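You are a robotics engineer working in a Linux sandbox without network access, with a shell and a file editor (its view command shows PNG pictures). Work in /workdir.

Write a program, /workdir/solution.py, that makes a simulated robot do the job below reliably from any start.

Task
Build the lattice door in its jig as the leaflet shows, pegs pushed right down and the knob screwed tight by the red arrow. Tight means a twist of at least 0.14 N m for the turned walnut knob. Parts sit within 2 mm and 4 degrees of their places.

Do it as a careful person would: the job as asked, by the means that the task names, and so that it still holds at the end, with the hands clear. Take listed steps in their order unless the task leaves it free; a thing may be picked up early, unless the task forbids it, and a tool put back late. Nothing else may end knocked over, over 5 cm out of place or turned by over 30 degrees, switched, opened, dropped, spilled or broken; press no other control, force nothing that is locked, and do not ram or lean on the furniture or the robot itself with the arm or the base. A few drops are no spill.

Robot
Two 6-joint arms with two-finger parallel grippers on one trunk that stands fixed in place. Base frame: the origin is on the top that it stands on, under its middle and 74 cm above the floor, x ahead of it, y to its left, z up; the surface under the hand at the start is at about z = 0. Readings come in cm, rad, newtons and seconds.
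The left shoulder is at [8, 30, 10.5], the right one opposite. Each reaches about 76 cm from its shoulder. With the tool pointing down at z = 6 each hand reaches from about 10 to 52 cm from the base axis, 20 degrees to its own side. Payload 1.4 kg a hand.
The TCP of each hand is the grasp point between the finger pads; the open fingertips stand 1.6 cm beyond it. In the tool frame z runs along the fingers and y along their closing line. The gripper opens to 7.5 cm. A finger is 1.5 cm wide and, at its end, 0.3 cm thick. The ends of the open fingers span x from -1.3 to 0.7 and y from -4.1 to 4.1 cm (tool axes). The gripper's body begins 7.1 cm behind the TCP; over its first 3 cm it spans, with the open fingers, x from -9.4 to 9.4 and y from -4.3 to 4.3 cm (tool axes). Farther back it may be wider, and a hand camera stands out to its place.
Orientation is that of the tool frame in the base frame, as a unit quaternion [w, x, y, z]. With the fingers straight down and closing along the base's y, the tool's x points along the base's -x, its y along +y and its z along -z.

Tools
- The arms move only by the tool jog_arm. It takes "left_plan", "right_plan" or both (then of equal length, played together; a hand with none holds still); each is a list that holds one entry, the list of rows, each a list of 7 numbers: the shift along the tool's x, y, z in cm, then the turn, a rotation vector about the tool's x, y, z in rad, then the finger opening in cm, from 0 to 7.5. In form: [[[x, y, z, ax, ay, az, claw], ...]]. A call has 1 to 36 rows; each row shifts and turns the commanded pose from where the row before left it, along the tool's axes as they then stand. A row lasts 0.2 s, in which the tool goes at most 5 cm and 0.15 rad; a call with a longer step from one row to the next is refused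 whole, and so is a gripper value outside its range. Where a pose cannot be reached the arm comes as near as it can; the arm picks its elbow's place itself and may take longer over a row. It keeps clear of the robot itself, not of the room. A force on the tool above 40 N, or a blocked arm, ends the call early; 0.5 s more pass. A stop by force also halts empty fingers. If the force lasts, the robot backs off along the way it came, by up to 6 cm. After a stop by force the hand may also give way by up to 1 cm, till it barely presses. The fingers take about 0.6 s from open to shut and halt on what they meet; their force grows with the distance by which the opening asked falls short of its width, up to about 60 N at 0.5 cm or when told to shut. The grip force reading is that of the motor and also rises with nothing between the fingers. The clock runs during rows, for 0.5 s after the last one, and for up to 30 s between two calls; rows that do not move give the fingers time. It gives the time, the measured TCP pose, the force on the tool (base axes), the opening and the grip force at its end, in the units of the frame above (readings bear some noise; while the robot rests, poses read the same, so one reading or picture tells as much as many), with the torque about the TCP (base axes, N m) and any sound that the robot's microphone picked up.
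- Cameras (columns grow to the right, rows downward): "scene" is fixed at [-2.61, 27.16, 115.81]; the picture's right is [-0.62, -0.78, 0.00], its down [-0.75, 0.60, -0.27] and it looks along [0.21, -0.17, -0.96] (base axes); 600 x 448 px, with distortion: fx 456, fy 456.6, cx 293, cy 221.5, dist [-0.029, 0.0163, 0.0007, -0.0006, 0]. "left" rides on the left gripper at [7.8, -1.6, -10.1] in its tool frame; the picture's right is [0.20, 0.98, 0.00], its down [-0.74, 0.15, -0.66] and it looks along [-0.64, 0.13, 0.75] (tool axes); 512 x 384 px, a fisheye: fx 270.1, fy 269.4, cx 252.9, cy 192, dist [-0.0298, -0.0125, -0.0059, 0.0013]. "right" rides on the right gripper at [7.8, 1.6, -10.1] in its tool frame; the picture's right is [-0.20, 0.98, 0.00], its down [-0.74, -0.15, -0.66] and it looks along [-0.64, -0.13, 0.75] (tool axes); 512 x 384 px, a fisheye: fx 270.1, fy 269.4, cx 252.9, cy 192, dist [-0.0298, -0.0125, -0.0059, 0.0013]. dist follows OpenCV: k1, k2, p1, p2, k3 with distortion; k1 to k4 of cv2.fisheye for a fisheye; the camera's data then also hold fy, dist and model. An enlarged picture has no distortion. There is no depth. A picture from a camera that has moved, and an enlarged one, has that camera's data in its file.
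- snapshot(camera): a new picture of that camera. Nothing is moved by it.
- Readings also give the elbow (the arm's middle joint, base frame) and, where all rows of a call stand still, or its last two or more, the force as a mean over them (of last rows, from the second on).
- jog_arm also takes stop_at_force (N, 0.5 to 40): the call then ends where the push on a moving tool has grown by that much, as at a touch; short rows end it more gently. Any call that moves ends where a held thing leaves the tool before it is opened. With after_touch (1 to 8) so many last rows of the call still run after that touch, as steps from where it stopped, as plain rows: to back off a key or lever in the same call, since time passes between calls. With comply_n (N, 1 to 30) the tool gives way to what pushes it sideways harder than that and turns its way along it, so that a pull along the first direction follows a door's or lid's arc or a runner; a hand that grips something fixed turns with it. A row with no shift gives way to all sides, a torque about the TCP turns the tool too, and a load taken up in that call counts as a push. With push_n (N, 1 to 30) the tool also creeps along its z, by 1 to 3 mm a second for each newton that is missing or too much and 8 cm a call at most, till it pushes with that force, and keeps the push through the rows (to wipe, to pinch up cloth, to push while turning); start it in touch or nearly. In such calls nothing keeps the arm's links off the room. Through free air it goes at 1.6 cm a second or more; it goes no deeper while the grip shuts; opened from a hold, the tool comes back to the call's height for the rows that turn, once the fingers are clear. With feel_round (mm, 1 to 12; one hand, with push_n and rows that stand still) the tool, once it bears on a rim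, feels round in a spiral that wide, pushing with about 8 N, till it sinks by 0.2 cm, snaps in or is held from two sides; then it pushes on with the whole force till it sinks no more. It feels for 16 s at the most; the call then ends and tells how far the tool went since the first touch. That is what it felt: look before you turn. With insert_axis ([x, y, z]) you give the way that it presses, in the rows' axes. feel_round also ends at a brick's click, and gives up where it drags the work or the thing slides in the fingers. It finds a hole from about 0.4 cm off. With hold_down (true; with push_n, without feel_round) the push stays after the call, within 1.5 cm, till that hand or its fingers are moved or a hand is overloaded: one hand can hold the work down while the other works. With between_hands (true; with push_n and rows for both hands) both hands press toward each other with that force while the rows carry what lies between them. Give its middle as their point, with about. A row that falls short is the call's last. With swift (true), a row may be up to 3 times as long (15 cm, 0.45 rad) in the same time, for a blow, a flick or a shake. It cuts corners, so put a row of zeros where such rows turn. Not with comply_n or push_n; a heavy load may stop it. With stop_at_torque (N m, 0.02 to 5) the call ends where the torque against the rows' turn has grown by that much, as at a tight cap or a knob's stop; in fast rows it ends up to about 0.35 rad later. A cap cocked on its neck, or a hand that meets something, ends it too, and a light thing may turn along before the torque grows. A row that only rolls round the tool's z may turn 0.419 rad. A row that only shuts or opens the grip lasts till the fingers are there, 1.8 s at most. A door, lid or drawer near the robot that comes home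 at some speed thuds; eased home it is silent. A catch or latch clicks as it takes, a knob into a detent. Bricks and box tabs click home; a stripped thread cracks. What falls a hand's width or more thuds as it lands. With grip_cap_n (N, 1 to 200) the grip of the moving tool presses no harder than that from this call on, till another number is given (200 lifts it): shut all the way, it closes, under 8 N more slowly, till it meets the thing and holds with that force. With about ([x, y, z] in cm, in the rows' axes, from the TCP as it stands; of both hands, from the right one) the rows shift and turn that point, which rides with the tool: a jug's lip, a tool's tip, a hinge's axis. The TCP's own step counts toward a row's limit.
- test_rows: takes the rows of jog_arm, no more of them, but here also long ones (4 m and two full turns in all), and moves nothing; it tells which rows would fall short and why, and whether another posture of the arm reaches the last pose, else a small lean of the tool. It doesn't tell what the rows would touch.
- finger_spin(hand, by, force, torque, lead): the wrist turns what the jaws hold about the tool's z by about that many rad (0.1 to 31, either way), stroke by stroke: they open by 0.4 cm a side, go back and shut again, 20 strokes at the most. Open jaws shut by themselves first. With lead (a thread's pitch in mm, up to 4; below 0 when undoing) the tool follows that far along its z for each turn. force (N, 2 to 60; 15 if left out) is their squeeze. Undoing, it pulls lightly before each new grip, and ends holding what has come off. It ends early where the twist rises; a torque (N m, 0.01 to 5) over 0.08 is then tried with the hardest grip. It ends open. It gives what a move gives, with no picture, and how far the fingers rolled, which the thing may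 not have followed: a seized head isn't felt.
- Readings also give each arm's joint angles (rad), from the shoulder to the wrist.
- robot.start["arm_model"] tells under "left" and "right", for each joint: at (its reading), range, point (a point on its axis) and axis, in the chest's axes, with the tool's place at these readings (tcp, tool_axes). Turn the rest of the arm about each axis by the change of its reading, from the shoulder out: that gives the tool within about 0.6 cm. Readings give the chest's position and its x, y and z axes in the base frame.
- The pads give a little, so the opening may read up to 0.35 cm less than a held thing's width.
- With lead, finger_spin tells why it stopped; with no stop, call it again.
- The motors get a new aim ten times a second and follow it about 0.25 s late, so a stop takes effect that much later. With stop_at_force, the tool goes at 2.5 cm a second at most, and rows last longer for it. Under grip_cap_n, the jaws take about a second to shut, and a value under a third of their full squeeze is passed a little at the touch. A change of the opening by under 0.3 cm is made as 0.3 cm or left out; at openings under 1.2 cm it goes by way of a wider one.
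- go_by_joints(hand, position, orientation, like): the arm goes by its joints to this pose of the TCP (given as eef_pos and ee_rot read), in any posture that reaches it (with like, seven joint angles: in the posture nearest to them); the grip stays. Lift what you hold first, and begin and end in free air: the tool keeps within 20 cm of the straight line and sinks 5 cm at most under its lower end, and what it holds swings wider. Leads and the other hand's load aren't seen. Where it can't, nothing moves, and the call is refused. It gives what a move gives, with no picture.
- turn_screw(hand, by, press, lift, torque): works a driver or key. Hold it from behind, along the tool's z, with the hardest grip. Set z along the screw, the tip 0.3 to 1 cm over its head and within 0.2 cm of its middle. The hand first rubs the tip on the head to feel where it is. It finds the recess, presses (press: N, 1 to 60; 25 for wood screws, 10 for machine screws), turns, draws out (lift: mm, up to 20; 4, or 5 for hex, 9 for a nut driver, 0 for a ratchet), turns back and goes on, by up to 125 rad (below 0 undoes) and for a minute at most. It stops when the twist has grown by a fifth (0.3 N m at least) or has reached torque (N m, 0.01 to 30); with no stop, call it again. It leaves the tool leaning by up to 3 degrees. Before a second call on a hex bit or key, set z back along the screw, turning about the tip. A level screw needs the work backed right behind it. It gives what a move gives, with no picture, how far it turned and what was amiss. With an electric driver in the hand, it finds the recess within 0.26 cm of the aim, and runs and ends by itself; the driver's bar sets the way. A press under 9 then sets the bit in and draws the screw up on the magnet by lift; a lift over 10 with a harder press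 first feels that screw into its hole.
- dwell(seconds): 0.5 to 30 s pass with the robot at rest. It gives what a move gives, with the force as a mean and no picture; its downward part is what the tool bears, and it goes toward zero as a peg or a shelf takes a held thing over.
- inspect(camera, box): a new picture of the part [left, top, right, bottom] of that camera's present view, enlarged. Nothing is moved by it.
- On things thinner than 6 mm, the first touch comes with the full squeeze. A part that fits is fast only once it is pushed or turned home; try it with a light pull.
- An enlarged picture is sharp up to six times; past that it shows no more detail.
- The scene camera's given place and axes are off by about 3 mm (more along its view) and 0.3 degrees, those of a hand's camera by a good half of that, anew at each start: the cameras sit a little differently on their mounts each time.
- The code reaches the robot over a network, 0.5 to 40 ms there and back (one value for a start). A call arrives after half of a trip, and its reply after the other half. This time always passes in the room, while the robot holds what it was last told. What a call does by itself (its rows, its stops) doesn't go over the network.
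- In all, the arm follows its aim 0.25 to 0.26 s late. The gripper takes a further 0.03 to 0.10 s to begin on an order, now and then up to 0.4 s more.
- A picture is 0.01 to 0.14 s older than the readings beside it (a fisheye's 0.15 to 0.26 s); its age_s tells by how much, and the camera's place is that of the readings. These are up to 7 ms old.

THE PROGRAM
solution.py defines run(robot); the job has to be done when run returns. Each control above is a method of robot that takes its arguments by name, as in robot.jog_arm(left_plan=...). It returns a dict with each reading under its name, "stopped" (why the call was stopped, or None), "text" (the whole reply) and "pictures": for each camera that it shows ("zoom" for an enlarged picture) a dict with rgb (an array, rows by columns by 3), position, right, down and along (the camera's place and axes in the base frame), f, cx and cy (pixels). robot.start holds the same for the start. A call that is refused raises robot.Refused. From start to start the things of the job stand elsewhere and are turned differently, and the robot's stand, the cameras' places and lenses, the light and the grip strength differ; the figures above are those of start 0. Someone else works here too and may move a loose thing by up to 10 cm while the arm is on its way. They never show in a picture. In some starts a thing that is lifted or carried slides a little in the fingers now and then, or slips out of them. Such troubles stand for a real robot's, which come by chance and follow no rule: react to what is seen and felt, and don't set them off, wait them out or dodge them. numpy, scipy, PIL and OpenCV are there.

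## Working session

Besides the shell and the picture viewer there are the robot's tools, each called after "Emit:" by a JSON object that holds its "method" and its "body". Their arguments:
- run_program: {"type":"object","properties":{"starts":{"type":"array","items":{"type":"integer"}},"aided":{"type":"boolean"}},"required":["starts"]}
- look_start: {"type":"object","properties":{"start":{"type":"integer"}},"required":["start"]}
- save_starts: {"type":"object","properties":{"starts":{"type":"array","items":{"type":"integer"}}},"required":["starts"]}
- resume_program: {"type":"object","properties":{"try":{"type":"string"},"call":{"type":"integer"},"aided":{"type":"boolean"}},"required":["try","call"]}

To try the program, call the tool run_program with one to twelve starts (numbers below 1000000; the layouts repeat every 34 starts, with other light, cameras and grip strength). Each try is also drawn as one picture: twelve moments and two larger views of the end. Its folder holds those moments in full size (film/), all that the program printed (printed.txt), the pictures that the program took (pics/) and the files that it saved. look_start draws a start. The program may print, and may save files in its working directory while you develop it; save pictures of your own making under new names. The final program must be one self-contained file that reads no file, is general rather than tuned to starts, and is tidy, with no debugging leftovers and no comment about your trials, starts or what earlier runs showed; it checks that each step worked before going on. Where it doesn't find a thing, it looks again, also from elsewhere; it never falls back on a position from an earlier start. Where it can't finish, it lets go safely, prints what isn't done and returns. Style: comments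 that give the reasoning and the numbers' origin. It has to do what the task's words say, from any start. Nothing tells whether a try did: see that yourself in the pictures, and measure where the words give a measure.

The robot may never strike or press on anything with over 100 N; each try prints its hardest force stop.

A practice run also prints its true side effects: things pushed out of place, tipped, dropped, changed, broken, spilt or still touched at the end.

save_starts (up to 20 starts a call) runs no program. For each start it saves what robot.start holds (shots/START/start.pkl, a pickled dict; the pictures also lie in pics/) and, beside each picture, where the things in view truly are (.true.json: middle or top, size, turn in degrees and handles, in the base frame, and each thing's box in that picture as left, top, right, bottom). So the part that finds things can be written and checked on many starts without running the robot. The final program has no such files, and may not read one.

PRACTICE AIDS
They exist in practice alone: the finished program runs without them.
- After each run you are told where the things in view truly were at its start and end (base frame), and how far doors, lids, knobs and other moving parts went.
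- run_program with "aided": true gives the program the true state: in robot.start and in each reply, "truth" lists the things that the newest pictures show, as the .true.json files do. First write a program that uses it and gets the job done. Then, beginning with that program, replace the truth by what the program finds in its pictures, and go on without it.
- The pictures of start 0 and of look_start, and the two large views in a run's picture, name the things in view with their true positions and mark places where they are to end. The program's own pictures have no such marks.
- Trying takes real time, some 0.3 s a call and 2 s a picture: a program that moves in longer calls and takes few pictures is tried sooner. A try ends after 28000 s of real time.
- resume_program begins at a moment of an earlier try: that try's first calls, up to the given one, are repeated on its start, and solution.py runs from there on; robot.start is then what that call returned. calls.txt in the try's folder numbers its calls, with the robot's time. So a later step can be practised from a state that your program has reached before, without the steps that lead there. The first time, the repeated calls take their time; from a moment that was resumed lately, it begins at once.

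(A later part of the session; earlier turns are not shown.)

```bash
cd /workdir; sed -n 261,500p parts/50_survey*
```

```text
            spare = 2 * half[0] - length
            if -1.5 - 1.5 * half[2] < spare < 1.5 + 0.9 * half[0]:
                for shift in (0,) if abs(spare) < 1 else (-spare / 2, 0, spare / 2):
                    for where in resting(ground, middle + shift * rot(yaw * Z)[:, 0], yaw, kind, rest):
                        yield kind, where


def seated(ground, kind, where, eye):
    """A single view tells depth badly: move a fitted pose along the line of sight till it rests on the ground.
    Returns that pose, if it is near, and how far the part's ends had to go."""
    frame, sight = axis_frame(kind, where), where[:3, 3] - eye
    rest = max(kind.rests, key=lambda r: (r[2, 2] * where[2, 2] + (frame @ r)[0, 2] * where[0, 2] + (frame @ r)[1, 2] * where[1, 2])
               if kind.round else np.sum((kind.twins @ inv(where) @ frame @ r)[:, range(3), range(3)], axis=1).max())
    options = []
    for option in resting(ground, where[:3, 3], heading(frame[:3, 0]), kind, rest):
        option = shifted(option, sight * [1, 1, 0] * (option[2, 3] - where[2, 3]) / sight[2])
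        option = min(option @ kind.twins, key=lambda twin: gap(twin, where)[1])
        distance, angle = gap(option, where)
        options.append((distance + np.abs((option - where)[2, :3]) @ kind.half * 0.7, option))
    distance, option = min(options, key=lambda pair: pair[0])
    return (option if distance < 1.1 else where), distance


def axis_frame(kind, where):
    """A level frame at a part's middle, with its x along the part."""
    axis = where[:3, 2] if kind.round else where[:3, 0]
    return pose(where[:3, 3], rot(heading(axis) * Z))


def filling(view, shape, where, others):
    """The pixels that a shape covers, one in four of them, with the material that it shows at each."""
    labels = np.full(view.rgb.shape[:2], OTHER, np.uint8)
    for block in shape.blocks:
        corners = apply(where, block.corners)
        hull = cv2.convexHull(np.round(8 * view.project(corners)).astype(np.int32))
        cv2.fillConvexPoly(labels, hull, block.material, shift=3)
    rows, columns = 2 * np.argwhere(labels[::2, ::2] != OTHER).T
    pixels = np.column_stack([columns, rows])
    seen = ~view.hidden(view.on_level(pixels, where[2, 3] + 0.2), others)
    return view.rgb[rows[seen], columns[seen]], labels[rows[seen], columns[seen]]


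def weigh(view, kind, where, doubt, others):
    """Fit a part to a view. Returns the evidence for it and its pose. The evidence, in pixels along the part,
    is that of the edges that agree and of the inside that has the right colour, less what fails to show."""
    fit = match([view], [(kind.shape, where)], axis_frame(kind, where), doubt, others)
    weigh.fit = fit  #DBG
    where = fit.motion @ where
    colours, labels = filling(view, kind.shape, where, others)
    if not fit.traces or len(labels) < 8:
        return -1.0, where
    trace, own = fit.traces[0], np.sum(view.palette.shares(colours) * KIN[labels], axis=1).mean()
    outline = trace.outline * trace.length
    edges = (trace.agreed - np.where(trace.outline, 0.22, 0.06)) @ trace.length
    fit.own = own, edges / (outline.sum() + 30)  #DBG
    if own < 0.45 or edges < 0.08 * (outline.sum() + 30):
        return -1.0, where
    # Where a whole stretch of the part shows no outline on either side, the part is not there.
    stretch = ((apply(inv(where), trace.points)[:, 0] + 15) / 1.5).astype(int)
    lengths = np.bincount(stretch, outline)
    missing = lengths @ (np.bincount(stretch, outline * trace.agreed) < 0.15 * lengths)
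    return edges - 2 * missing + (own - 0.7) * outline.sum(), where


def right_way_round(views, kind, where, others):
    """A long part fills the same box after a half turn about any axis. With the pose held fast, the edges that
    these four share count alike, and the notches and laps decide."""
    turns, merits = [np.eye(4)] + [turned(math.pi * axis) for axis in (X, Y, Z)], np.zeros(4)
    for view in views:
        fitted = match([view], [(kind.shape, where)], where, [0.15, 0.15, 0.15, 0.02, 0.01, 0.01], others).motion @ where
        for k, turn in enumerate(turns):
            fit = match([view], [(kind.shape, fitted @ turn)], where, [0.02] + [1e-3] * 2 + [1e-4] * 3, others)
            merits[k] += sum((trace.agreed - np.where(trace.outline, 0.3, 0.15)) @ trace.length for trace in fit.traces)
    log("   round", kind.name, merits.astype(int))  #DBG
    return where @ turns[merits.argmax()]


def has_stud(view, stile):
    """Whether brass shows where the stud of an upright stile would stand."""
    points = STUD + list(itertools.product(*[np.linspace(-0.7, 0.7, 15)] * 2, [0]))
    shares = view.palette.shares(view.colours(view.project(apply(stile, points))[None]))[0]
    return np.mean(shares[:, BRASS] > 0.6) > 0.06


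Strip = collections.namedtuple("Strip", "material middle yaw length")


def axis_points(strip, beyond=0.0):
    return strip.middle + np.outer(np.linspace(-1, 1, 9) * (strip.length / 2 + beyond), rot(strip.yaw * Z)[:, 0])


def find_strips(bench, views, middle=(0, 0, 0), radius=200, doubted=()):
    """Strips of the parts' colours that these views show, apart from the parts that are known and not doubted."""
    chart = bench_map(bench, 0.2 if radius > 8 else 0.1, middle, radius)
    chart.points[:, 2] += Room(bench.fixtures(combs=False)).heights(chart.points)
    known = [(thing.kind.shape, thing.pose, 0.35) for thing in bench.loose if thing not in doubted]
    if bench.leaflet:
        known.append((Shape([box(*np.outer(bench.leaflet[1], (-1, 1)), WHITE)], spacing=50), bench.leaflet[0], 0.3))

    def unexplained(view, rgb, pixels):
        """A part may have fallen on the door, so built-in parts explain only their own colours."""
        shares, beyond = view.palette.shares(rgb)[:, [CHERRY, MAPLE, WALNUT]], view.on_level(pixels, 0)
        for material, margin, columns in ((CHERRY, 0.3, [0]), (MAPLE, 0.25, [1]), (WALNUT, 0.25, [0, 2])):
            bodies = [(t.kind.shape, t.pose, margin) for t in bench.placed.values() if t.kind.material == material]
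            if bodies:
                shares[np.ix_(view.hidden(beyond, bodies), columns)] = 0
        return shares

    shares, _ = chart.blend(views, unexplained, known)
    cherry, maple, walnut = (cv2.blur(shares[..., k], (3, 3)) for k in range(3))
    # Walnut that stands on wood shines as red as cherry, but cherry parts are all broad.
    broad = cv2.morphologyEx((cherry > 0.5).astype(np.uint8), cv2.MORPH_OPEN, np.ones((int(1.2 / chart.cell),) * 2))
    slim = (cherry + walnut > 0.5) & (cv2.dilate(broad, np.ones((int(1.8 / chart.cell),) * 2)) == 0)
    for material, mask, width, least in ((CHERRY, broad > 0, 2.8, 8), (MAPLE, maple > 0.5, 0.8, 1.5), (WALNUT, slim, 0.9, 0.27)):
        count, labels = cv2.connectedComponents(cv2.dilate(mask.astype(np.uint8), np.ones((5, 5))))
        for label in range(1, count):
            points = chart.points[(mask & (labels == label)).ravel()]
            while len(points):
                *strip, inside = strongest_strip(points, width)
                if inside.sum() * chart.cell ** 2 < least:
                    break
                yield Strip(material, *strip)
                local = (points - strip[0]) @ rot(strip[1] * Z)
                points = points[(np.abs(local[:, 0]) > strip[2] / 2 + 0.6) | (np.abs(local[:, 1]) > width / 2 + 0.6)]


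def covered(thing, strip):
    """The share of a strip that a part of its material explains."""
    inside = np.abs(apply(inv(thing.pose), axis_points(strip, -0.1 * strip.length))) < thing.kind.half + 1
    return inside.all(axis=1).mean() * (thing.kind.material == strip.material)


def overlap(a, b):
    """Whether much of one part lies over or under the other, or in it."""
    one, other = carried(a.pose, a.kind.spheres), carried(b.pose, b.kind.spheres)
    touching = cdist(one[:, :2], other[:, :2]) - one[:, 3:] - other[:, 3] < 0.1
    return a.kind.material == b.kind.material and max(touching.any(axis=0).mean(), touching.any(axis=1).mean()) > 0.4


def examine(bench, seed, kinds):
    """Look at a strip from half a radian to either side, where notches show as gaps and a standing peg differs
    from a lying one, and if need be from above. Add the parts that it is made of; those that were thought to lie
    there have to stand up to them."""
    arm, ends, views, found = nearer_arm(bench, seed.middle), axis_points(seed, 2.5), [], []
    rivals = [thing for thing in bench.loose if covered(thing, seed)]
    for slant in (-0.55, 0.55, 0):
        side = rot(seed.yaw * Z) @ rot(slant * X) @ Z
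        if not found and any(bench.go_to_one(arm, bench.vantages(arm, ends, distance + 0.3 * seed.length, side))
                             for distance in (17, 23, 30)):
            bearings(bench, arm)
            views.append(bench.view(arm, np.vstack([ends + 2.5 * way for way in (X, Y, -X, -Y, Z)])))
            views[-1].seed = seed  #DBG
            found = make_out(bench, views, seed, kinds, rivals) if len(views) > 1 else []
    log("id", seed.middle, len(views), [(t.kind.name[:5], face(t), int(t.evidence), t.dbg[2]) for t in sorted(found, key=lambda t: -t.evidence)[:4]], [(t.kind.name[:5], int(t.evidence)) for t in rivals])  #DBG
    bench.loose, others = [thing for thing in bench.loose if thing not in rivals], bench.bodies(-0.25)
    for thing in sorted(found + rivals, key=lambda thing: -thing.evidence):
        if any(overlap(thing, known) for known in bench.loose + [t for t in bench.placed.values() if t.place[2] + 0.5 > thing.place[2]]):
            continue
        bench.loose.append(thing)
        if thing in found: dump("id", *thing.dbg[:2]); del thing.dbg  #DBG
        if thing in found and thing.kind.half[0] > 5:
            thing.pose = right_way_round(views, thing.kind, thing.pose, others)
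            if thing.kind in (STUDDED, PLAIN) and thing.pose[2, 2] > 0.9:
                thing.kind = STUDDED if any(has_stud(view, thing.pose) for view in views) else PLAIN
            arm.locate(views[-1:], [(thing.kind.shape, thing.pose)], others, looseness(arm, thing, 0.3))


def looseness(arm, thing, doubt):
    """The covariance of a loose part's pose in a tool's frame: if it lies level, its height is known."""
    up = np.abs(thing.pose[2, :3])
    slanted = (max(up[2], math.hypot(*up[:2])) if thing.kind.round else up.max()) < 0.9998
    return spread(inv(arm.tool) @ axis_frame(thing.kind, thing.pose),
                  [doubt, doubt, *([0.15, 0.1, 0.03] if slanted else [0.03, 0.004, 0.004]), doubt / max(thing.kind.half[0], 2)])


def make_out(bench, views, seed, kinds, rivals):
    """The parts that a strip may be. A guess that fits one view has to fit another, and should rest on the ground."""
    ground, others, found = Room(bench.fixtures(combs=False)), bench.bodies(-0.25), []
    for view in views:
        for strip in find_strips(bench, [view], seed.middle, seed.length / 2 + 5, rivals):
            if strip.material != seed.material or cdist(axis_points(strip), axis_points(seed)).min() > 2:
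                continue
            doubt = [0.5, 0.35, 0.2, 0.1, 0.02 + 0.1 / strip.length, 0.02 + 0.2 / strip.length]
            tried = [(*weigh(view, kind, where, doubt, others), kind) for kind, where in guesses(kinds, ground, *strip)]
            for (evidence, where, kind), other in itertools.product(sorted(tried, key=lambda entry: -entry[0])[:4], views):
                if evidence > 0 and other is not view:
                    more, second = weigh(other, kind, where, [0.25] * 3 + [0.05, 0.02, 0.02], others)
                    rest, afloat = seated(ground, kind, blend(where, second, 0.5), (view.camera + other.camera)[:3, 3] / 2)
                    doubtful = (gap(where, second)[0] / 1.2) ** 2 + np.clip((afloat - 0.5) / 1.4, 0, 0.7) ** 2
                    if more > 0:
                        found.append(Thing(kind, rest, (evidence + more) * math.exp(-doubtful)))
                        found[-1].dbg = other, weigh.fit, (int(evidence), int(more), round(gap(where, second)[0], 1), round(float(afloat), 1))  #DBG
    return found


def lacking(bench):
    """How many parts of each kind are still to be found (below 0: too many were made out)."""
    needed = [slot.kind for step in STEPS for slot in step if slot not in bench.placed]
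    return {kind: needed.count(kind) - sum(thing.kind is kind for thing in bench.loose) for kind in KINDS}


def examine_all(bench, seeds):
    """Examine the seeds that may be a lacking part: hand by hand, the nearest one next, but for those that a
    found part explains."""
    materials = {kind.material for kind, count in lacking(bench).items() if count > 0}
    kinds = list(dict.fromkeys(slot.kind for step in STEPS for slot in step if slot not in bench.placed))
    seeds, last = [seed for seed in seeds if seed.material in materials], bench.arms[0].tool[:3, 3]
    while seeds:
        seed = seeds.pop(int(np.argmin([np.linalg.norm(s.middle - last) + 100 * (s.middle[1] > 0) for s in seeds])))
        if all(covered(thing, seed) < 1 for thing in bench.loose):
            examine(bench, seed, kinds)
            last = seed.middle


def survey(bench):
    """Look over the whole bench, each time from other places, and examine all that is not known yet."""
    shift = (0, 1, -1)[bench.surveys % 3]
    bench.surveys += 1
    bench.loose = [thing for thing in bench.loose if lacking(bench)[thing.kind] >= 0]  # of too many, one is wrong
    xs, ys = np.add((-22, 0, 21), -5 * abs(shift)), np.linspace(BENCH_Y[0] + 12, BENCH_Y[1] - 12, 6) + 6 * shift
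    views = scan(bench, [apply(bench.jig, (x, y, 0)) for k, y in enumerate(ys) for x in xs[::(-1) ** k]])
    find_tray(bench, views)
    if bench.leaflet is None:
        find_leaflet(bench, views)
    examine_all(bench, find_strips(bench, views))
    inventory(bench)  #DBG
    bench.scan = [v.number for v in views]  #DBG


def look_round(bench, place):
    """Find what lies unknown within 18 cm of a place, and in an enlarged picture what is small and nearer."""
    place = place * [1, 1, 0]
    views = scan(bench, [place])
    if views:
        near = bench.view(nearer_arm(bench, place), place + 12 * np.array([X, Y, -X, -Y]))
        examine_all(bench, find_strips(bench, [near] + views, place, 18))
    inventory(bench)  #DBG
```

```bash
cd /workdir; cat parts/60_handling* parts/70_plan*
```

```text
# ------------------------------------------------------------------------------- taking and putting down

HOVER = 4.0  # height over a grip from which a hand takes its last look and comes down
SPARES = (2.0, 1.0, 0.55)  # by how much the fingers open wider than a part: amply, or else more narrowly
STEEP = -0.58  # the tool's z has to point down this much, or the palm meets the bench


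def stance(arm, room, kind, where, grip, spare):
    """The tool's pose in which this arm has that grip on a part at this pose, with room to open; or None."""
    tools, options = where @ kind.twins @ grip.tool, []
    for tool in tools[tools[:, 2, 2] < STEEP]:
        q = arm.reach(tool, 0.12)
        above = None if q is None else arm.reach(raised(tool, HOVER), 0.1)
        if above is not None:
            options.append((0.2 * abs(q[5]) - min(slack(q), 0.5), tool, q, above))
    for _, tool, q, above in sorted(options, key=lambda option: option[0]):
        openings = (min(grip.width + share * spare, 7.8) for share in (1.3, 0.6, 0))
        if all(room.clearance(arm.spheres(q, opening, False)) > -0.05 for opening in openings):
            if arm.allowed(q) and arm.allowed(above):
                return tool
    return None


def close_ups(bench, arm, kind, where):
    """A view of the part as far as it lies ahead of the fingers, and for a long part a nearer one too."""
    points = carried(inv(arm.tool) @ where, kind.spheres)[:, :3]
    views = []
    for far in (30, 5)[:1 + (kind.half[0] > 5)]:
        ahead = points[(points[:, 0] > min(-2.5, points[:, 0].max() - 3)) & (points[:, 0] < max(far, points[:, 0].min() + 4))]
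        views.append(bench.view(arm, np.vstack([apply(arm.tool, ahead + 2 * way) for way in (X, Y, -X, -Y)])))
    return views


def ends_show(kind, fit):
    """A part that has been shifted along its length fits its long edges just as well, and maybe a notch too. So
    the outline across the end that is best in view has to show, and the other if it is over 25 px long."""
    lengths, agreed = np.zeros((2, 2))
    for trace in fit.traces:
        rows = kind.shape.rows[trace.row]
        across = trace.length * trace.outline * (np.abs(unit(rows[:, 3:6])[:, 0]) < 0.8)
        ends = across * (np.outer((-1, 1), rows[:, 0]) > kind.half[0] - 0.25)
        lengths, agreed = lengths + ends.sum(axis=1), agreed + ends @ trace.agreed
    fit.ends = np.round(agreed / (lengths + 1e-9), 2), lengths.astype(int)  #DBG
    return np.all(agreed >= 0.12 * lengths * (lengths >= min(lengths.max(), 25)))


def slid(views, kind, where, others):
    """Few edges tell where a part lies along its length, so a fit may miss that; try it at one place after another."""
    starts = [where @ pose(along * X) for along in np.arange(-1.5, 1.6, 0.25)]
    fits = [match(views, [(kind.shape, start)], start, [0.1, 0.02, 0.02, 0.005, 0.002, 0.002], others) for start in starts]
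    found = [(fit.score, fit.motion @ start) for fit, start in zip(fits, starts) if fit.sound and ends_show(kind, fit)]
    log("  slid", [(round(s, 2), round((inv(where) @ w)[0, 3], 2)) for s, w in found])  #DBG
    return max(found, key=lambda entry: entry[0], default=(0, None))[1]


def sight(bench, arm, thing, doubt):
    """Fit a loose part anew; someone may have moved it. If it has not gone far, it still rests on the same ground,
    so it tells the hand's height too."""
    kind, others = thing.kind, bench.bodies(-0.25)
    views = close_ups(bench, arm, kind, thing.pose) + [bench.view(arm) for _ in range(int(kind.half[0] > 5))]
    before = arm.tool  #DBG
    fit = arm.locate(views, [(kind.shape, thing.pose)], others, looseness(arm, thing, doubt))
    dump("sight", views[0], fit)  #DBG
    if fit: log("  sight %.2f %d" % (fit.score, fit.support), deg(untwist(inv(thing.pose) @ fit.motion @ thing.pose)), "arm", (arm.tool - before)[:3, 3], "ends", kind.round or (ends_show(kind, fit), *fit.ends))  #DBG
    moved = fit and fit.motion @ thing.pose
    doubted = sum(np.linalg.norm(place - thing.place) < 0.7 for place in bench.misses) > 2  # and found here each time
    if fit and kind.round:  # its turn about its own axis does not show
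        moved[:3, :3] = swung(thing.pose[:3, 2], moved[:3, 2]) @ thing.pose[:3, :3]
    elif fit and not (ends_show(kind, fit) or doubted):
        moved = slid(views, kind, moved, others)
    if moved is None or np.any(np.abs((inv(thing.pose) @ moved)[:3, 3]) > (1 if kind.round else 1.5, 1, 1)):
        raise Trouble(f"the {kind.name} is not where it was")
    thing.pose = moved


def squared(kind, hold):
    """A hold as the shut pads leave it: the part midway between them, and square to them."""
    axes = hold[:3, :3]
    if kind.round:
        now, then = axes[:, 2], unit(axes[:, 2] * [1, 0, 1])
    else:
        now = axes[:, np.abs(axes[1]).argmax()]
        then = np.sign(now[1]) * Y
    square = pose(1.1 * Z, swung(now, then)) @ pose(-1.1 * Z) @ hold
    return shifted(square, -square[1, 3] * Y)


def measure_hold(bench, arm, views=None, doubt=1.0):
    """Fit the held part. It may have slid or tipped between the pads, but hardly in any other way."""
    kind, tool = arm.load, arm.tool
    views = views or close_ups(bench, arm, kind, tool @ arm.hold)
    fit = match(views, [(kind.shape, tool @ arm.hold)], tool @ pose(1.1 * Z),
                np.multiply([0.12, 0.04, 0.1, 0.012, 0.03, 0.012], doubt), bench.bodies(-0.03))
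    for view in views: dump("hold", view, fit)  #DBG
    hold = inv(tool) @ fit.motion @ tool @ arm.hold
    log("  hold %.2f %d" % (fit.score, fit.support), deg(untwist(pose(-1.1 * Z) @ hold @ inv(arm.hold) @ pose(1.1 * Z))), "sd", fit.covariance is not None and deg(np.sqrt(np.diag(fit.covariance))))  #DBG
    if not fit.sound:
        return False
    arm.hold = hold
    return True


def close_on(bench, arm, thing, grip, grasp, press=0.0):
    """From the hover, come down on a part till the tool has the pose grasp in the part's frame, and shut. With
    press, the hand is aimed that much lower, so that fingertips that should skim the ground surely do."""
    sight(bench, arm, thing, 0.4)
    arm.steer(raised(thing.pose @ grasp, 1.7))
    sight(bench, arm, thing, 0.1)
    for height in (0.6, 0):
        arm.steer(raised(thing.pose @ grasp, height))
    if gap(arm.tool, thing.pose @ grasp)[0] > 0.5:
        log("  miss", (arm.tool - thing.pose @ grasp)[:3, 3], arm.lag)  #DBG
        raise Trouble(f"the fingers met something beside the {thing.kind.name}")
    arm.settle(thing.pose @ grasp, 0.08, 3)
    log("  grasp miss", deg(untwist(inv(thing.pose @ grasp) @ arm.tool)), "sag", (arm.aim - arm.read)[:3, 3], press)  #DBG
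    if press:
        arm.glide([shifted(thing.pose @ grasp, -press * Z)])
    arm.play(opening=0, rest=2, grip_cap_n=200)
    width = (grip.after or grip).width
    log("  width", arm.width, width, arm.reply[arm.name + "_finger_force"])  #DBG
    # The pads give, so the opening reads a little under the part's width.
    if not max(0.15, width - 0.4) < arm.width < width + 0.1:
        arm.play(opening=grip.width + SPARES[1], rest=2)
        raise Trouble(f"the fingers did not get the {thing.kind.name} squarely")
    arm.load, arm.hold = thing.kind, squared(thing.kind, inv(arm.tool) @ thing.pose)


def take(bench, arm, thing, grip, spare):
    """Pick a loose part up, and learn how it sits in the fingers. If that fails, its place needs a look."""
    kind = thing.kind
    tool = stance(arm, bench.room(arm, thing, parked=True), kind, thing.pose, grip, spare)
    tips, underside = ((spheres @ [0, 0, 1, -1]).min() for spheres in (
        carried(tool, hand_spheres(grip.width + spare)), carried(thing.pose, kind.spheres)))
    bench.misses.append(thing.place)
    bench.travel(arm, raised(tool, HOVER), grip.width + spare)
    bench.loose.remove(thing)
    bench.hints.append(thing.place)
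    close_on(bench, arm, thing, grip, inv(thing.pose) @ tool, 0.3 * (tips < underside + 0.15 and kind is not KNOB))
    arm.rise(HOVER + 0.5)
    if not (measure_hold(bench, arm, doubt=1 + 2 * bool(grip.after)) or measure_hold(bench, arm, doubt=3) or kind is PEG):
        raise Trouble(f"the {kind.name} is not to be seen in the fingers")
    bench.hints.pop()
    bench.misses = [place for place in bench.misses if np.linalg.norm(place - bench.misses[-1]) > 2]


def let_go(arm, spare):
    """Open the fingers and draw them out."""
    arm.load = arm.hold = None
    arm.play(opening=arm.width + spare + 0.1, rest=2)
    arm.rise(HOVER + 0.5)


def carry_over(bench, arm, grip, where, height=HOVER):
    """Carry the held part to above this pose, which it then has in place of any twin."""
    kind = arm.load
    tool = stance(arm, bench.room(arm, parked=True), kind, where, grip, SPARES[2])
    if tool is None:
        raise Trouble(f"there is no room to put the {kind.name} down")
    arm.hold = min(arm.hold @ kind.twins, key=lambda hold: gap(tool @ hold, where)[1])
    bench.travel(arm, shifted(where, height * Z) @ inv(arm.hold))


def set_down(bench, arm, grip, where):
    """Put the held part on the mat. The arm is soft, so aiming 0.2 cm too low just makes sure of the touch."""
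    carry_over(bench, arm, grip, where)
    measure_hold(bench, arm, doubt=1.5)
    for height in (1.5, 0.4, -0.2):
        arm.steer(shifted(where, height * Z) @ inv(arm.hold))
    log("  set down", deg(untwist(inv(where) @ arm.tool @ arm.hold)))  #DBG
    if (arm.tool @ arm.hold - where)[2, 3] > 0.9:
        bench.misses.append(where[:3, 3])
        bench.hints.append(where[:3, 3])
        raise Trouble(f"something lies under the {arm.load.name}")
    bench.loose.append(Thing(arm.load, shifted(where, (arm.tool @ arm.hold - where)[:3, 3] * [1, 1, 0])))
    let_go(arm, SPARES[0])


def hand_over(bench, giver, held, where, grip):
    """Let the other hand take the held part over in the air, with that grip."""
    kind, taker = giver.load, bench.other(giver)
    carry_over(bench, giver, held, where, 0)
    measure_hold(bench, giver, doubt=1.5)
    thing, room = Thing(kind, giver.tool @ giver.hold), bench.room(taker)
    room.spheres = giver.spheres(giver.q, loaded=False) + [0, 0, 0, 0.2]
    tool = stance(taker, room, kind, thing.pose, grip, SPARES[0])
    if tool is None:
        raise Trouble(f"the {kind.name} has slid too far to be handed over")
    taker.swing(bench.route(taker, inverse(taker.base, taker.aim_for(raised(tool, HOVER))), bench.room(taker)), grip.width + SPARES[0])
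    close_on(bench, taker, thing, grip, inv(thing.pose) @ tool)
    let_go(giver, SPARES[0])
    bench.park(giver)
    if not measure_hold(bench, taker, doubt=2):
        raise Trouble(f"the {kind.name} is not to be seen in the fingers")


# ------------------------------------------------------------------------------------------------ planning

# One carry: an arm takes the part with a grip, opening by a spare, and leaves it at a target (None: its slot).
# With a relay, which is a pose in the air and a grip, the other hand takes the part over on the way.
Carry = collections.namedtuple("Carry", "cost arm grip spare target relay", defaults=(None, None, None))


def slot_pose(bench, slot):
    """Where a part has to go so as to meet the earlier parts as they lie: a least-squares shift and turn."""
    rows, values = list(np.diag([0.05, 0.05, 0.5])), [0, 0, 0]
    for guide, x, y, axes in slot.guides:
        point = np.array([x, y, BOARD + 1.2])
        moved = apply(inv(bench.jig) @ bench.placed[guide].pose @ inv(guide.pose), point) - point
        lever = np.cross(Z, point - slot.pose[:3, 3])
        for k in map("xy".index, axes):
            rows.append([k == 0, k == 1, lever[k]])
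            values.append(moved[k])
    x, y, turn = np.linalg.lstsq(np.array(rows, float), values, rcond=None)[0]
    return bench.jig @ pose(slot.pose[:3, 3] + (x, y, 0), rot(turn * Z) @ slot.pose[:3, :3])


def ways_to_take(bench, thing):
    """All the grips that either arm can have on a loose part, the best first. After setbacks, chance has a
    say, so that the same mistake is not made again and again."""
    found, missed = [], sum(np.linalg.norm(place - thing.place) < 2 for place in bench.misses)
    for grips in (thing.kind.grips, thing.kind.last_resorts):
        for arm in bench.arms if missed > 1 or all(carry.cost > 3.5 for carry in found) else ():
            room = bench.room(arm, thing, parked=True)
            for grip in grips:
                tools = ((spare, stance(arm, room, thing.kind, thing.pose, grip, spare)) for spare in SPARES)
                spare, tool = next((pair for pair in tools if pair[1] is not None), (0, None))
                if spare:
                    # The hand comes down up to 0.2 cm off, so it is better to have that much room on all sides.
                    tight = -room.clearance(carried(tool, hand_spheres(grip.width + spare)) + [0, 0, 0.25, 0.25])
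                    cost = grip.cost + SPARES.index(spare) ** 2 + 10 * max(tight - 0.03, 0) + missed
                    found.append(Carry(cost + bench.rng.uniform(0, 0.6) * min(bench.setbacks, 4), arm, grip, spare))
    return sorted(found, key=lambda carry: carry.cost)


def ways_to_fit(bench, slot, without):
    """All the grips with which either arm can put a part in its slot, the best first, once a loose part is gone.
    They come from above, and to be spun, the knob has to stand right on the tool's axis."""
    found, where = [], slot_pose(bench, slot)
    grips = [grip for grip in slot.kind.grips if grip.tool[2, 2] < (-0.999 if slot.kind is KNOB else -0.8)]
    for arm in bench.arms:
        room = bench.room(arm, without, parked=True)
        across = 0.06 * max(0, 3 - arm.side * where[1, 3])  # on the other hand's side, that hand cannot look on
        found += [Carry(grip.cost + across, arm, grip) for grip in grips
                  if stance(arm, room, slot.kind, where, grip, SPARES[1]) is not None]
    return sorted(found, key=lambda carry: carry.cost)


def free_places(bench, thing, rest, arms, margin):
    """Poses in this rest on the bare mat, with a margin free all round; those handiest for the arms first."""
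    kind, room = thing.kind, bench.room(arms[0], thing, parked=True)
    room.halves[0] = 0  # the mat itself is no obstacle, but any place where a hand has failed is
    room.spheres = np.vstack([room.spheres] + [(*place, 1) for place in bench.misses])
    spots = bench_map(bench, margin + 0.5).points * [1, 1, 0]
    away = np.max([np.abs(np.linalg.norm(spots - arm.foot * [1, 1, 0], axis=1) - 33) for arm in arms], axis=0)
    for spot in spots[np.argsort(away + 0.02 * np.linalg.norm(spots - thing.place, axis=1))[:np.sum(away < 20)]]:
        for yaw in np.arange(1 if kind.round and abs(rest[2, 2]) > 0.9 else 16) * math.pi / 8:
            where = pose(spot, rot(yaw * Z)) @ rest
            spheres = carried(where, kind.spheres) + [0, 0, 0, margin]
            on_bench = np.all(np.abs(apply(inv(bench.jig), spheres[:, :3])[:, :2]) < np.array([27, BENCH_Y[1] - 6]))
            if on_bench and room.clearance(spheres) > 0:
                yield where


def suits(kind, rest, grip):
    """Whether the hand comes from above and clears the mat when it has this grip on a part in this rest."""
    tools = rest @ kind.twins @ (grip.after or grip).tool
    tool = tools[tools[:, 2, 2].argmin()]
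    return tool[2, 2] < STEEP and (carried(tool, hand_spheres(grip.width)) @ [0, 0, 1, -1]).min() > -0.05


def by_way_of_mat(bench, thing, rest, firsts, seconds, effort):
    """The best carry with one of the first grips to a free place, from which one of the second grips can take
    the part on. With more effort, more grips and tighter places are tried."""
    kind, rooms = thing.kind, {arm: bench.room(arm, thing, parked=True) for arm in bench.arms}
    options = []
    for arms in itertools.product(bench.arms, repeat=2):
        lists = [list(itertools.islice((c for c in carries if c.arm is arm and suits(kind, rest, c.grip)), 4 * effort))
                 for arm, carries in zip(arms, (firsts, seconds))]
        places = free_places(bench, thing, rest, arms, 2.5 if effort == 1 else 1.3) if all(lists) else ()
        for where in itertools.islice(places, 150 * effort):
            ends = (next((c for c in carries if stance(c.arm, rooms[c.arm], kind, where, c.grip.after or c.grip, SPARES[0])
                          is not None), None) for carries in lists)
            ends = list(itertools.takewhile(bool, ends))
            if len(ends) == 2:
                options.append(ends[0]._replace(cost=1.5 + 0.3 * ends[0].cost + ends[1].cost, target=where))
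                break
    return min(options, key=lambda carry: carry.cost, default=None)


def meeting(bench, thing, carry):
    """A relay in which the other hand gets a long part a quarter turn nearer to its top. The part is rolled
    by 45 degrees, so that each hand comes from its own side."""
    kind, giver, taker, held = thing.kind, carry.arm, bench.other(carry.arm), carry.grip.after or carry.grip
    rooms, options = [bench.room(arm, thing, parked=True) for arm in (giver, taker)], []
    grips = [grip for grip in kind.grips if abs(grip.tool[0, 2]) < 0.01
             and kind.turns_left(pose(axes=DOWN) @ inv(grip.tool)) == kind.turns_left(thing.pose) - 1]
    for x, yaw, roll in itertools.product((30, 36), np.arange(12) * math.pi / 6, (-math.pi / 4, math.pi / 4)):
        where = pose((x, 0, 13), rot(yaw * Z) @ rot(roll * X)) @ kind.rest_of(thing.pose)
        first = stance(giver, rooms[0], kind, where, held, SPARES[0])
        if first is not None and giver.side * first[1, 2] < -0.4:
            rooms[1].spheres = giver.spheres(giver.reach(first), held.width, False) + [0, 0, 0, 0.6]
            for grip in grips:
                second = stance(taker, rooms[1], kind, where, grip, SPARES[0])
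                if second is not None:
                    ease = min(slack(arm.reach(tool @ pose(-back * Z), -1)) for back in (0, HOVER + 1)
                               for arm, tool in ((giver, first), (taker, second)))
                    options += [(grip.cost - 3 * ease, where, grip)] * bool(ease > 0.1)
                    break
    return min(options, key=lambda option: option[0], default=())[1:]


def any_way(bench, kind):
    return [Carry(grip.cost, arm, grip) for grip in kind.grips for arm in bench.arms]


def detour(bench, thing, takes, fits, effort):
    """A carry that leaves a part handier for its slot, and a quarter turn nearer to upright if it is not."""
    kind, turns, anyhow = thing.kind, thing.kind.turns_left(thing.pose), any_way(bench, thing.kind)
    onward = fits if turns < 2 else anyhow
    for rest in (rest for rest in kind.rests if kind.turns_left(rest) == max(turns - 1, 0)):
        if kind.round or not turns:
            carry = by_way_of_mat(bench, thing, rest, takes, onward, effort)
            if carry or not turns:
                return carry
            anyhow = [carry for carry in anyhow if suits(kind, rest, carry.grip)]
            break
        for carry in takes[:12 * effort]:
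            relay = meeting(bench, thing, carry)
            last = relay and by_way_of_mat(bench, thing, rest, [Carry(0, bench.other(carry.arm), relay[1])], onward, effort)
            if last:
                return carry._replace(cost=carry.cost + last.cost, target=last.target, relay=relay)
    # It cannot be turned from where it lies, so it is first brought to a better place.
    return by_way_of_mat(bench, thing, kind.rest_of(thing.pose), takes, anyhow, effort) if effort > 1 else None


def plan(bench, things, slot, effort):
    """The best next carry that brings one of these parts on its way to a slot, and that part; or nothing."""
    takes, fits = {thing: ways_to_take(bench, thing) for thing in things}, ways_to_fit(bench, slot, things[0] if len(things) == 1 else None)
    extra = {(carry.arm, id(carry.grip)): carry.cost - carry.grip.cost for carry in fits}
    options = [(carry._replace(cost=carry.cost + extra[carry.arm, id(carry.grip)]), thing)
               for thing in things for carry in takes[thing] if (carry.arm, id(carry.grip)) in extra]
    for thing in sorted(filter(takes.get, things), key=lambda thing: takes[thing][0].cost + 3 * slot.kind.turns_left(thing.pose)):
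        if fits and all(carry.target is None and carry.cost > fits[0].cost + 1.5 for carry, _ in options):
            carry = detour(bench, thing, takes[thing], fits, effort)
            options += [(carry, thing)] if carry else []
    return min(options, key=lambda option: option[0].cost, default=())
```

```bash
cd /workdir; cat parts/80_fitting*
```

```text
# ------------------------------------------------------------------------------------------------- fitting

# The play of the joints is less than the arms' stick and slip, so each part is led in by touch, as by hand. It
# comes down with one end raised (lift), leaning (roll) and set back (along, across), till its lowest corner is
# below the height at which it has to fit between others (entry) by sink. It slides till that corner meets the
# walls, is laid level and righted along them, and then goes down. The frame has walls on one side only; a stile
# could wander 0.3 cm from them, so it is held against them (bias, in N) till it is let go.
Lead = collections.namedtuple("Lead", "entry sink lift roll along across sides bias", defaults=(0,))
STILE_LEAD = Lead(0.54, 0.54, 0.9, 0, 0.3, 0.1, (-1,), 2)
BAR_LEAD = Lead(1.2, 0.17, 0.5, 0.35, 0.25, 0.22, (1, -1))
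LEADS = {STUDDED: STILE_LEAD, PLAIN: STILE_LEAD, RAIL: Lead(0.8, 0.8, 1.15, 0, 0.3, 0.14, (1,)),
         PEG: Lead(1.6, 0.15, 0, 0.3, 0, 0.3, (1, -1)), LONG: BAR_LEAD, SHORT: BAR_LEAD,
         BRACE: Lead(1.2, 0.4, 0.7, 0, 0.35, 0, (1,)), KNOB: Lead(0.8, 0, 0, 0, 0, 0, (1,))}


def door(bench):
    return [(JIG, bench.jig)] + [(thing.kind.shape, thing.pose) for thing in bench.placed.values()]


def refit(bench, views, slots, doubt=0.05):
    """Fit parts of the door anew, within its plane. One that is in full view and does not show has come out."""
    for slot in list(slots):
        thing = bench.placed[slot]
        others = [(JIG, bench.jig, -0.03)] + [(t.kind.shape, t.pose, -0.01) for t in bench.placed.values() if t is not thing]
        fit = match(views, [(thing.kind.shape, thing.pose)], thing.pose,
                    [doubt, doubt, 1e-3, 1e-4, 1e-4, 1e-4 if thing.kind.round else doubt / thing.kind.half[0]], others)
        if fit.score < 0.17 and fit.support > 150:
            del bench.placed[slot]
            raise Trouble(f"the {thing.kind.name} has come out again")
        if fit.score > 0.12:
            thing.pose = fit.motion @ thing.pose
        if slot is list(bench.placed)[-1] or fit.score < 0.3 or gap(fit.motion, np.eye(4))[1] > 0.003: log("  refit %s %.2f %d" % (thing.kind.name, fit.score, fit.support), 10 * deg(untwist(inv(bench.jig @ slot.pose) @ thing.pose))[[0, 1, 5]] * [1, 1, 0.1], fit.covariance is not None and 10 * np.sqrt(np.diag(fit.covariance))[:2])  #DBG


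def review(bench, arm, slot, where, turn=0.0):
    """Look at the newest part from aslant (from a side that is turned by turn) and from above, and learn how the
    door's parts now lie. Returns the part's pose, if it shows, and the views from above."""
    kind, corners = slot.kind, apply(bench.jig, [(a * 11, b * 13.5, BOARD) for a, b in CORNERS])
    points = carried(where, kind.spheres)[:, :3]
    points, newest = np.vstack([points + 2.5 * way for way in (X, Y, -X, -Y)]), [(kind.shape, where, 0.3)]
    slants = [where[:3, :3] @ rot(turn * Z) @ rot(slant * X) @ Z for slant in (-0.7, 0.7)]
    choices = [c for distance in (19, 25, 32) for side in slants for c in bench.vantages(arm, points, distance, side)[:4]]
    aslant = [bench.view(arm, points)] if bench.go_to_one(arm, choices) else []
    if aslant and not arm.locate(aslant + [bench.view(arm)], door(bench), newest):
        aslant = []
    if not any(bench.go_to_one(arm, bench.vantages(arm, corners, distance + 3 * abs(turn))) for distance in (25, 30, 35)):
        return None, []
    views = [bench.view(arm, np.vstack([corner, blend(pose(corner), bench.jig, 1.08)[:3, 3] + BOARD * Z,
                                        (corner + corners) / 2])) for corner in corners]
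    if not arm.locate(views, [(JIG, bench.jig)], bench.bodies(0.1)[1:] + newest):
        return None, []
    refit(bench, views, bench.placed)
    tilt = 0.1 / max(kind.half[0], 2.5)
    fit = match(aslant + views, [(kind.shape, where)], where, [0.08, 0.08, 0.2, 0.03, tilt, tilt / 2], bench.bodies(-0.02))
    ends = apply(where, np.outer((-1, 1), kind.half * X))  #DBG
    log("  review %.2f %d" % (fit.score, fit.support), len(aslant), np.round(10 * (apply(fit.motion, ends) - ends), 1).tolist())  #DBG
    for view in aslant: dump("review", view, fit)  #DBG
    return (fit.motion @ where if fit.sound else None), views


def confirm(bench, arm, slot):
    """Book the newest part as home if one of three reviews finds it there: its ends within 0.19 cm of their places
    and no more than 0.15 cm too high. Otherwise it counts as loose again."""
    kind, ends, seen = slot.kind, np.outer((-1, 1), slot.kind.half * X), None
    for turn in (0, 0.8, -0.8):
        where = slot_pose(bench, slot)
        found, views = review(bench, arm, slot, where, turn)
        if found is not None:
            seen, misses = found, apply(found, ends) - apply(where, ends)
            if np.abs(misses[:, :2]).max() < 0.19 and misses[:, 2].max() < 0.15:
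                bench.placed[slot] = Thing(kind, where)
                return refit(bench, views, [slot])
    if seen is not None:
        bench.loose.append(Thing(kind, seen))
    raise Trouble(f"the {kind.name} is not home")


def watch(bench, arm, where, leaning):
    """A hand's camera hardly sees how high the ends of a part in its own fingers are. So the other hand goes
    to look on from the side, clear of the part's way: from here, by a leaning pose, to its place."""
    other, kind = bench.other(arm), arm.load
    postures = (arm.reach(part @ inv(arm.hold), -1) for part in (shifted(where, 5 * Z), leaning, where))
    here, lean, home = (arm.spheres(arm.q if q is None else q) for q in postures)
    points = apply(where, np.outer((-1, -0.7, 0, 0.7, 1), kind.half * X) + Z)
    abeam, choices = (arm.tool if kind.round else where)[:3, 1], []  # the fingers' closing line
    for distance in (22, 28, 35, 42):
        for tool, q in bench.vantages(other, points, distance + 0.4 * kind.half[0]):
            eye = apply(tool, other.mount[:3, 3])
            sight = unit(eye - points[2])
            hidden = shaded(eye, points, np.vstack([home[home[:, 3] > 1.5], other.trunk(q)])).mean()
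            if abs(sight @ abeam) > 0.3 and sight[2] > 0.45 and hidden < 0.5:
                cost = distance / 25 - 3 * min(abs(sight @ abeam), 0.65) - sight[2] + 3 * hidden + framing(other, tool, points)
                choices.append((cost, tool, q))
    choices.sort(key=lambda choice: choice[0])
    return bench.go_to_one(other, [choice[1:] for choice in choices], np.vstack([here, lean, home]))


def side_view(bench, arm, kind, where):
    """The watching hand's view of a part over the door, with that hand's place put right by the door."""
    points = carried(where, kind.spheres)[:, :3]
    view = bench.view(arm, np.vstack([points + 3.5 * way for way in (X, Y, -X, -Y)]))
    before = arm.tool  #DBG
    fit = arm.locate([view, bench.view(arm, apply(bench.jig, JIG.rows[:, :3]))], door(bench), [(kind.shape, where, 0.15)])
    log("  side", fit and "%.2f %d" % (fit.score, fit.support), (arm.tool - before)[:3, 3], "eye", unit(view.camera[:3, 3] - where[:3, 3]) @ where[:3, :3])  #DBG
    dump("side", view, fit)  #DBG
    return [view] if fit else []


def align(bench, arm, watched):
    """Over the door, learn where the hand truly is and how the part sits in it."""
    kind = arm.load
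    views = close_ups(bench, arm, kind, arm.tool @ arm.hold)
    held, before = [(kind.shape, arm.tool @ arm.hold, 0.1)], arm.tool
    fit = arm.locate(views + [bench.view(arm)], door(bench), held)
    log("  align", fit and "%.2f %d" % (fit.score, fit.support), (arm.tool - before)[:3, 3], fit and deg(np.sqrt(np.diag(fit.covariance))))  #DBG
    dump("align", views[0], fit)  #DBG
    beside = side_view(bench, bench.other(arm), kind, arm.tool @ arm.hold) if watched else []
    if beside:
        measure_hold(bench, arm, beside, [2, 0.3, 2, 0.3, 1.5, 0.3])
    return fit is not None and measure_hold(bench, arm, views + beside, [0.5, 1, 0.3, 1, 0.1, 1])


class Guide:
    """Moves a held part about its place. Its state tells how the leading corner is shifted (along, across, height)
    and the part turned about it (lift, roll, swerve), and how hard it pushes (forth, aside, down) and where
    (spot: 1 at the leading end, -1 at the other). Forth and aside are toward the walls."""

    def __init__(self, arm, where, end, side):
        self.arm, self.where, self.signs, kind = arm, where, np.array([end, side, 1]), arm.load
        self.corner = kind.half * [0 if kind.round else end, side * (kind is not BRACE), -1]
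        self.length = 2 * kind.half[0]
        self.state = dict.fromkeys("along across height lift roll swerve forth aside down spot".split(), 0.0)

    def tool(self, along, across, height, lift, roll, swerve, **_):
        end, side, _ = self.signs
        axes = rot(-end * side * swerve / self.length * Z) @ rot(end * lift / self.length * Y) @ rot(-side * roll * X)
        return self.where @ pose(self.corner + self.signs * (along, across, height), axes) @ pose(-self.corner) @ inv(self.arm.hold)

    def push(self, forth, aside, down, spot, **_):
        return apply(self.arm.hold, self.corner * [spot, 1, 1]), self.where[:3, :3] @ (self.signs * (forth, aside, -down))

    def steer(self, **changes):
        self.state.update(changes)
        self.arm.steer(self.tool(**self.state))

    def go(self, *legs):
        """Each leg is a number of rows and the changes that are made evenly over them."""
        states = []
        for rows, changes in legs:
            states += [{key: value + k / rows * (changes.get(key, value) - value) for key, value in self.state.items()}
                       for k in range(1, rows + 1)]
            self.state = states[-1]
        self.arm.glide([self.tool(**state) for state in states], [self.push(**state) for state in states])
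        self.tell()  #DBG

    def tell(self, tag=""):  #DBG
        now = inv(self.where) @ self.arm.tool @ self.arm.hold  #DBG
        log("   %-5s" % tag, np.round(10 * (apply(now, self.corner) - self.corner) * self.signs, 1), "far", np.round(10 * (apply(now, self.corner * [-1, 1, 1]) - self.corner * [-1, 1, 1]) * self.signs, 1)[1:], "roll %.1f" % np.degrees(rotvec(now[:3, :3])[0]))  #DBG

    def offset(self):
        """How far the part's middle is from home, along and across."""
        return ((inv(self.where) @ self.arm.tool @ self.arm.hold)[:3, 3] * self.signs)[:2]

    def height(self):
        """How far the higher end is from home."""
        ends = np.outer((1, -1), self.corner * X)
        return (apply(inv(self.where) @ self.arm.tool @ self.arm.hold, ends) - ends)[:, 2].max()


def lead_in(bench, guide, lead, watched):
    """One try at bringing a part home. Wood slides on wood at about half the force that presses it."""
    arm, kind = guide.arm, guide.arm.load
    guide.steer(height=lead.entry + 1.5)
    align(bench, arm, watched)
    guide.steer(along=-lead.along, across=-lead.across, lift=lead.lift, roll=lead.roll, spot=1, height=lead.entry + 1.2,
                swerve=-0.25 * lead.across * bool(lead.lift))
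    guide.steer(height=lead.entry + 0.7)
    align(bench, arm, False)
    guide.steer(height=lead.entry + 0.3)
    guide.tell("above")  #DBG
    guide.go((3, dict(height=lead.entry - lead.sink)), (2, dict(down=1.2 * (kind is not BRACE))))
    if lead.lift:
        # On its slope, a leaning corner runs to the wall by itself; the far end must not follow it over the rim.
        beside = dict(across=-0.04, swerve=-lead.across) if lead.roll else {}
        guide.go((6, dict(along=0, forth=2.8 if lead.roll else 2, **beside)))
        guide.go((5, dict(lift=0, spot=0, down=2, forth=1.5)))
    if lead.across:
        guide.go((5, dict(across=0, swerve=0, aside=1.5 if lead.roll else 3, forth=0.7 * guide.state["forth"])))
    else:
        guide.go((1, dict(spot=-1, down=1.5)), (3, dict(swerve=0.15)), (6, dict(swerve=-0.15)), (3, dict(swerve=0, spot=0)))
    if lead.roll:
        guide.go((8, dict(roll=0, down=2.5, forth=0.5 * guide.state["forth"], aside=1)))
    guide.go((2, dict(forth=0, aside=lead.bias, down=3)), (3, dict(height=min(guide.state["height"], max(guide.height() - 0.3, 0)))))
    for k in range(8):
        if guide.height() < 0.45 or not lead.roll:
            align(bench, arm, watched)
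            guide.tell("seen")  #DBG
        height = guide.height()
        if height < (0.5 if kind is PEG else 0.15) or height > lead.entry - 0.25 and k > (0 if lead.roll else 1):
            break
        # Rock it all round, and the most toward its place.
        pushes = np.clip(-15 * guide.offset(), -3, 3) + (2 + 0.5 * k) * np.array([(-1, 0), (0, -1), (1, 0), (0, 1)])
        guide.go((1, dict(height=max(height - 0.2, 0))), *[(3, dict(forth=a, aside=b)) for a, b in (*pushes, (0, lead.bias))])
    # A peg that has entered is never pulled out again, as the rail may come along; it is tamped down afterward.
    return guide.height() < (1.1 if kind is PEG else 0.15 if watched else 0.3)


def press_in(bench, arm, where, lead, side, watched):
    """Lead a part in, from either end in turn, and press it home."""
    for attempt in range(6):
        guide = Guide(arm, where, (1, -1)[attempt % 2], side)
        log("  attempt", attempt, guide.signs, deg(arm.lag))  #DBG
        if lead_in(bench, guide, lead, watched):
            guide.go((3, dict(height=0, down=5)), (2, {}), (3, dict(down=0.5)))
            return
        guide.go((2, dict(forth=0, aside=0, down=0)), (5, dict(height=lead.entry + 1.5)))
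        if watched and "other arm" in arm.reply["text"]:
            bench.park(bench.other(arm))
            watched = False
    raise Trouble(f"the {arm.load.name} does not go in")


def tamp(arm, where):
    """Push a peg right down with the shut fingertips, which may have met the rail while they held it."""
    axes = arm.tool[:3, :3]
    heights = TIP_CORNERS @ axes[2]
    tip = TIP_CORNERS[heights < heights.min() + 0.1].mean(axis=0)
    home = pose(where[:3, 3] + PEG.half[2] * Z - axes @ tip, axes)
    arm.play(opening=0)
    for height in (2.2, 1.5):
        arm.steer(shifted(home, height * Z))
    ramp = [(1.1, 0), (0.7, 0), (0.3, 0), (0, 0), (0, 4), (0, 8), (0, 12), (0, 12), (0, 12), (0, 6)]  # cm and N
    arm.glide([shifted(home, height * Z) for height, _ in ramp], [(tip, -force * Z) for _, force in ramp])
    log("  tamp", 10 * (arm.tool - home)[:3, 3])  #DBG
    arm.rise(HOVER)


def insert(bench, arm, slot, grip):
    kind, where, lead = slot.kind, slot_pose(bench, slot), LEADS[slot.kind]
    carry_over(bench, arm, grip, where)
    if kind.round:
        arm.hold = arm.hold @ turned(heading(arm.hold[1, :3]) * Z - math.pi / 2 * Z)
        where = where @ turned(heading((inv(where) @ arm.tool @ arm.hold)[:3, 0]) * Z)
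    leaning = {side: where @ pose((lead.entry + 1) * Z) @ turned(-side * lead.roll * X) for side in lead.sides}
    side = max(leaning, key=lambda s: slack(arm.reach(leaning[s] @ inv(arm.hold), -1)))
    watched = watch(bench, arm, where, leaning[side])
    log("  watched", watched)  #DBG
    if kind is KNOB:
        return start_thread(bench, arm, where, watched)
    press_in(bench, arm, where, lead, side, watched)
    bench.hints.append(where[:3, 3])
    let_go(arm, SPARES[1])
    if kind is PEG:
        tamp(arm, where)
    confirm(bench, arm, slot)
    bench.hints.pop()
```

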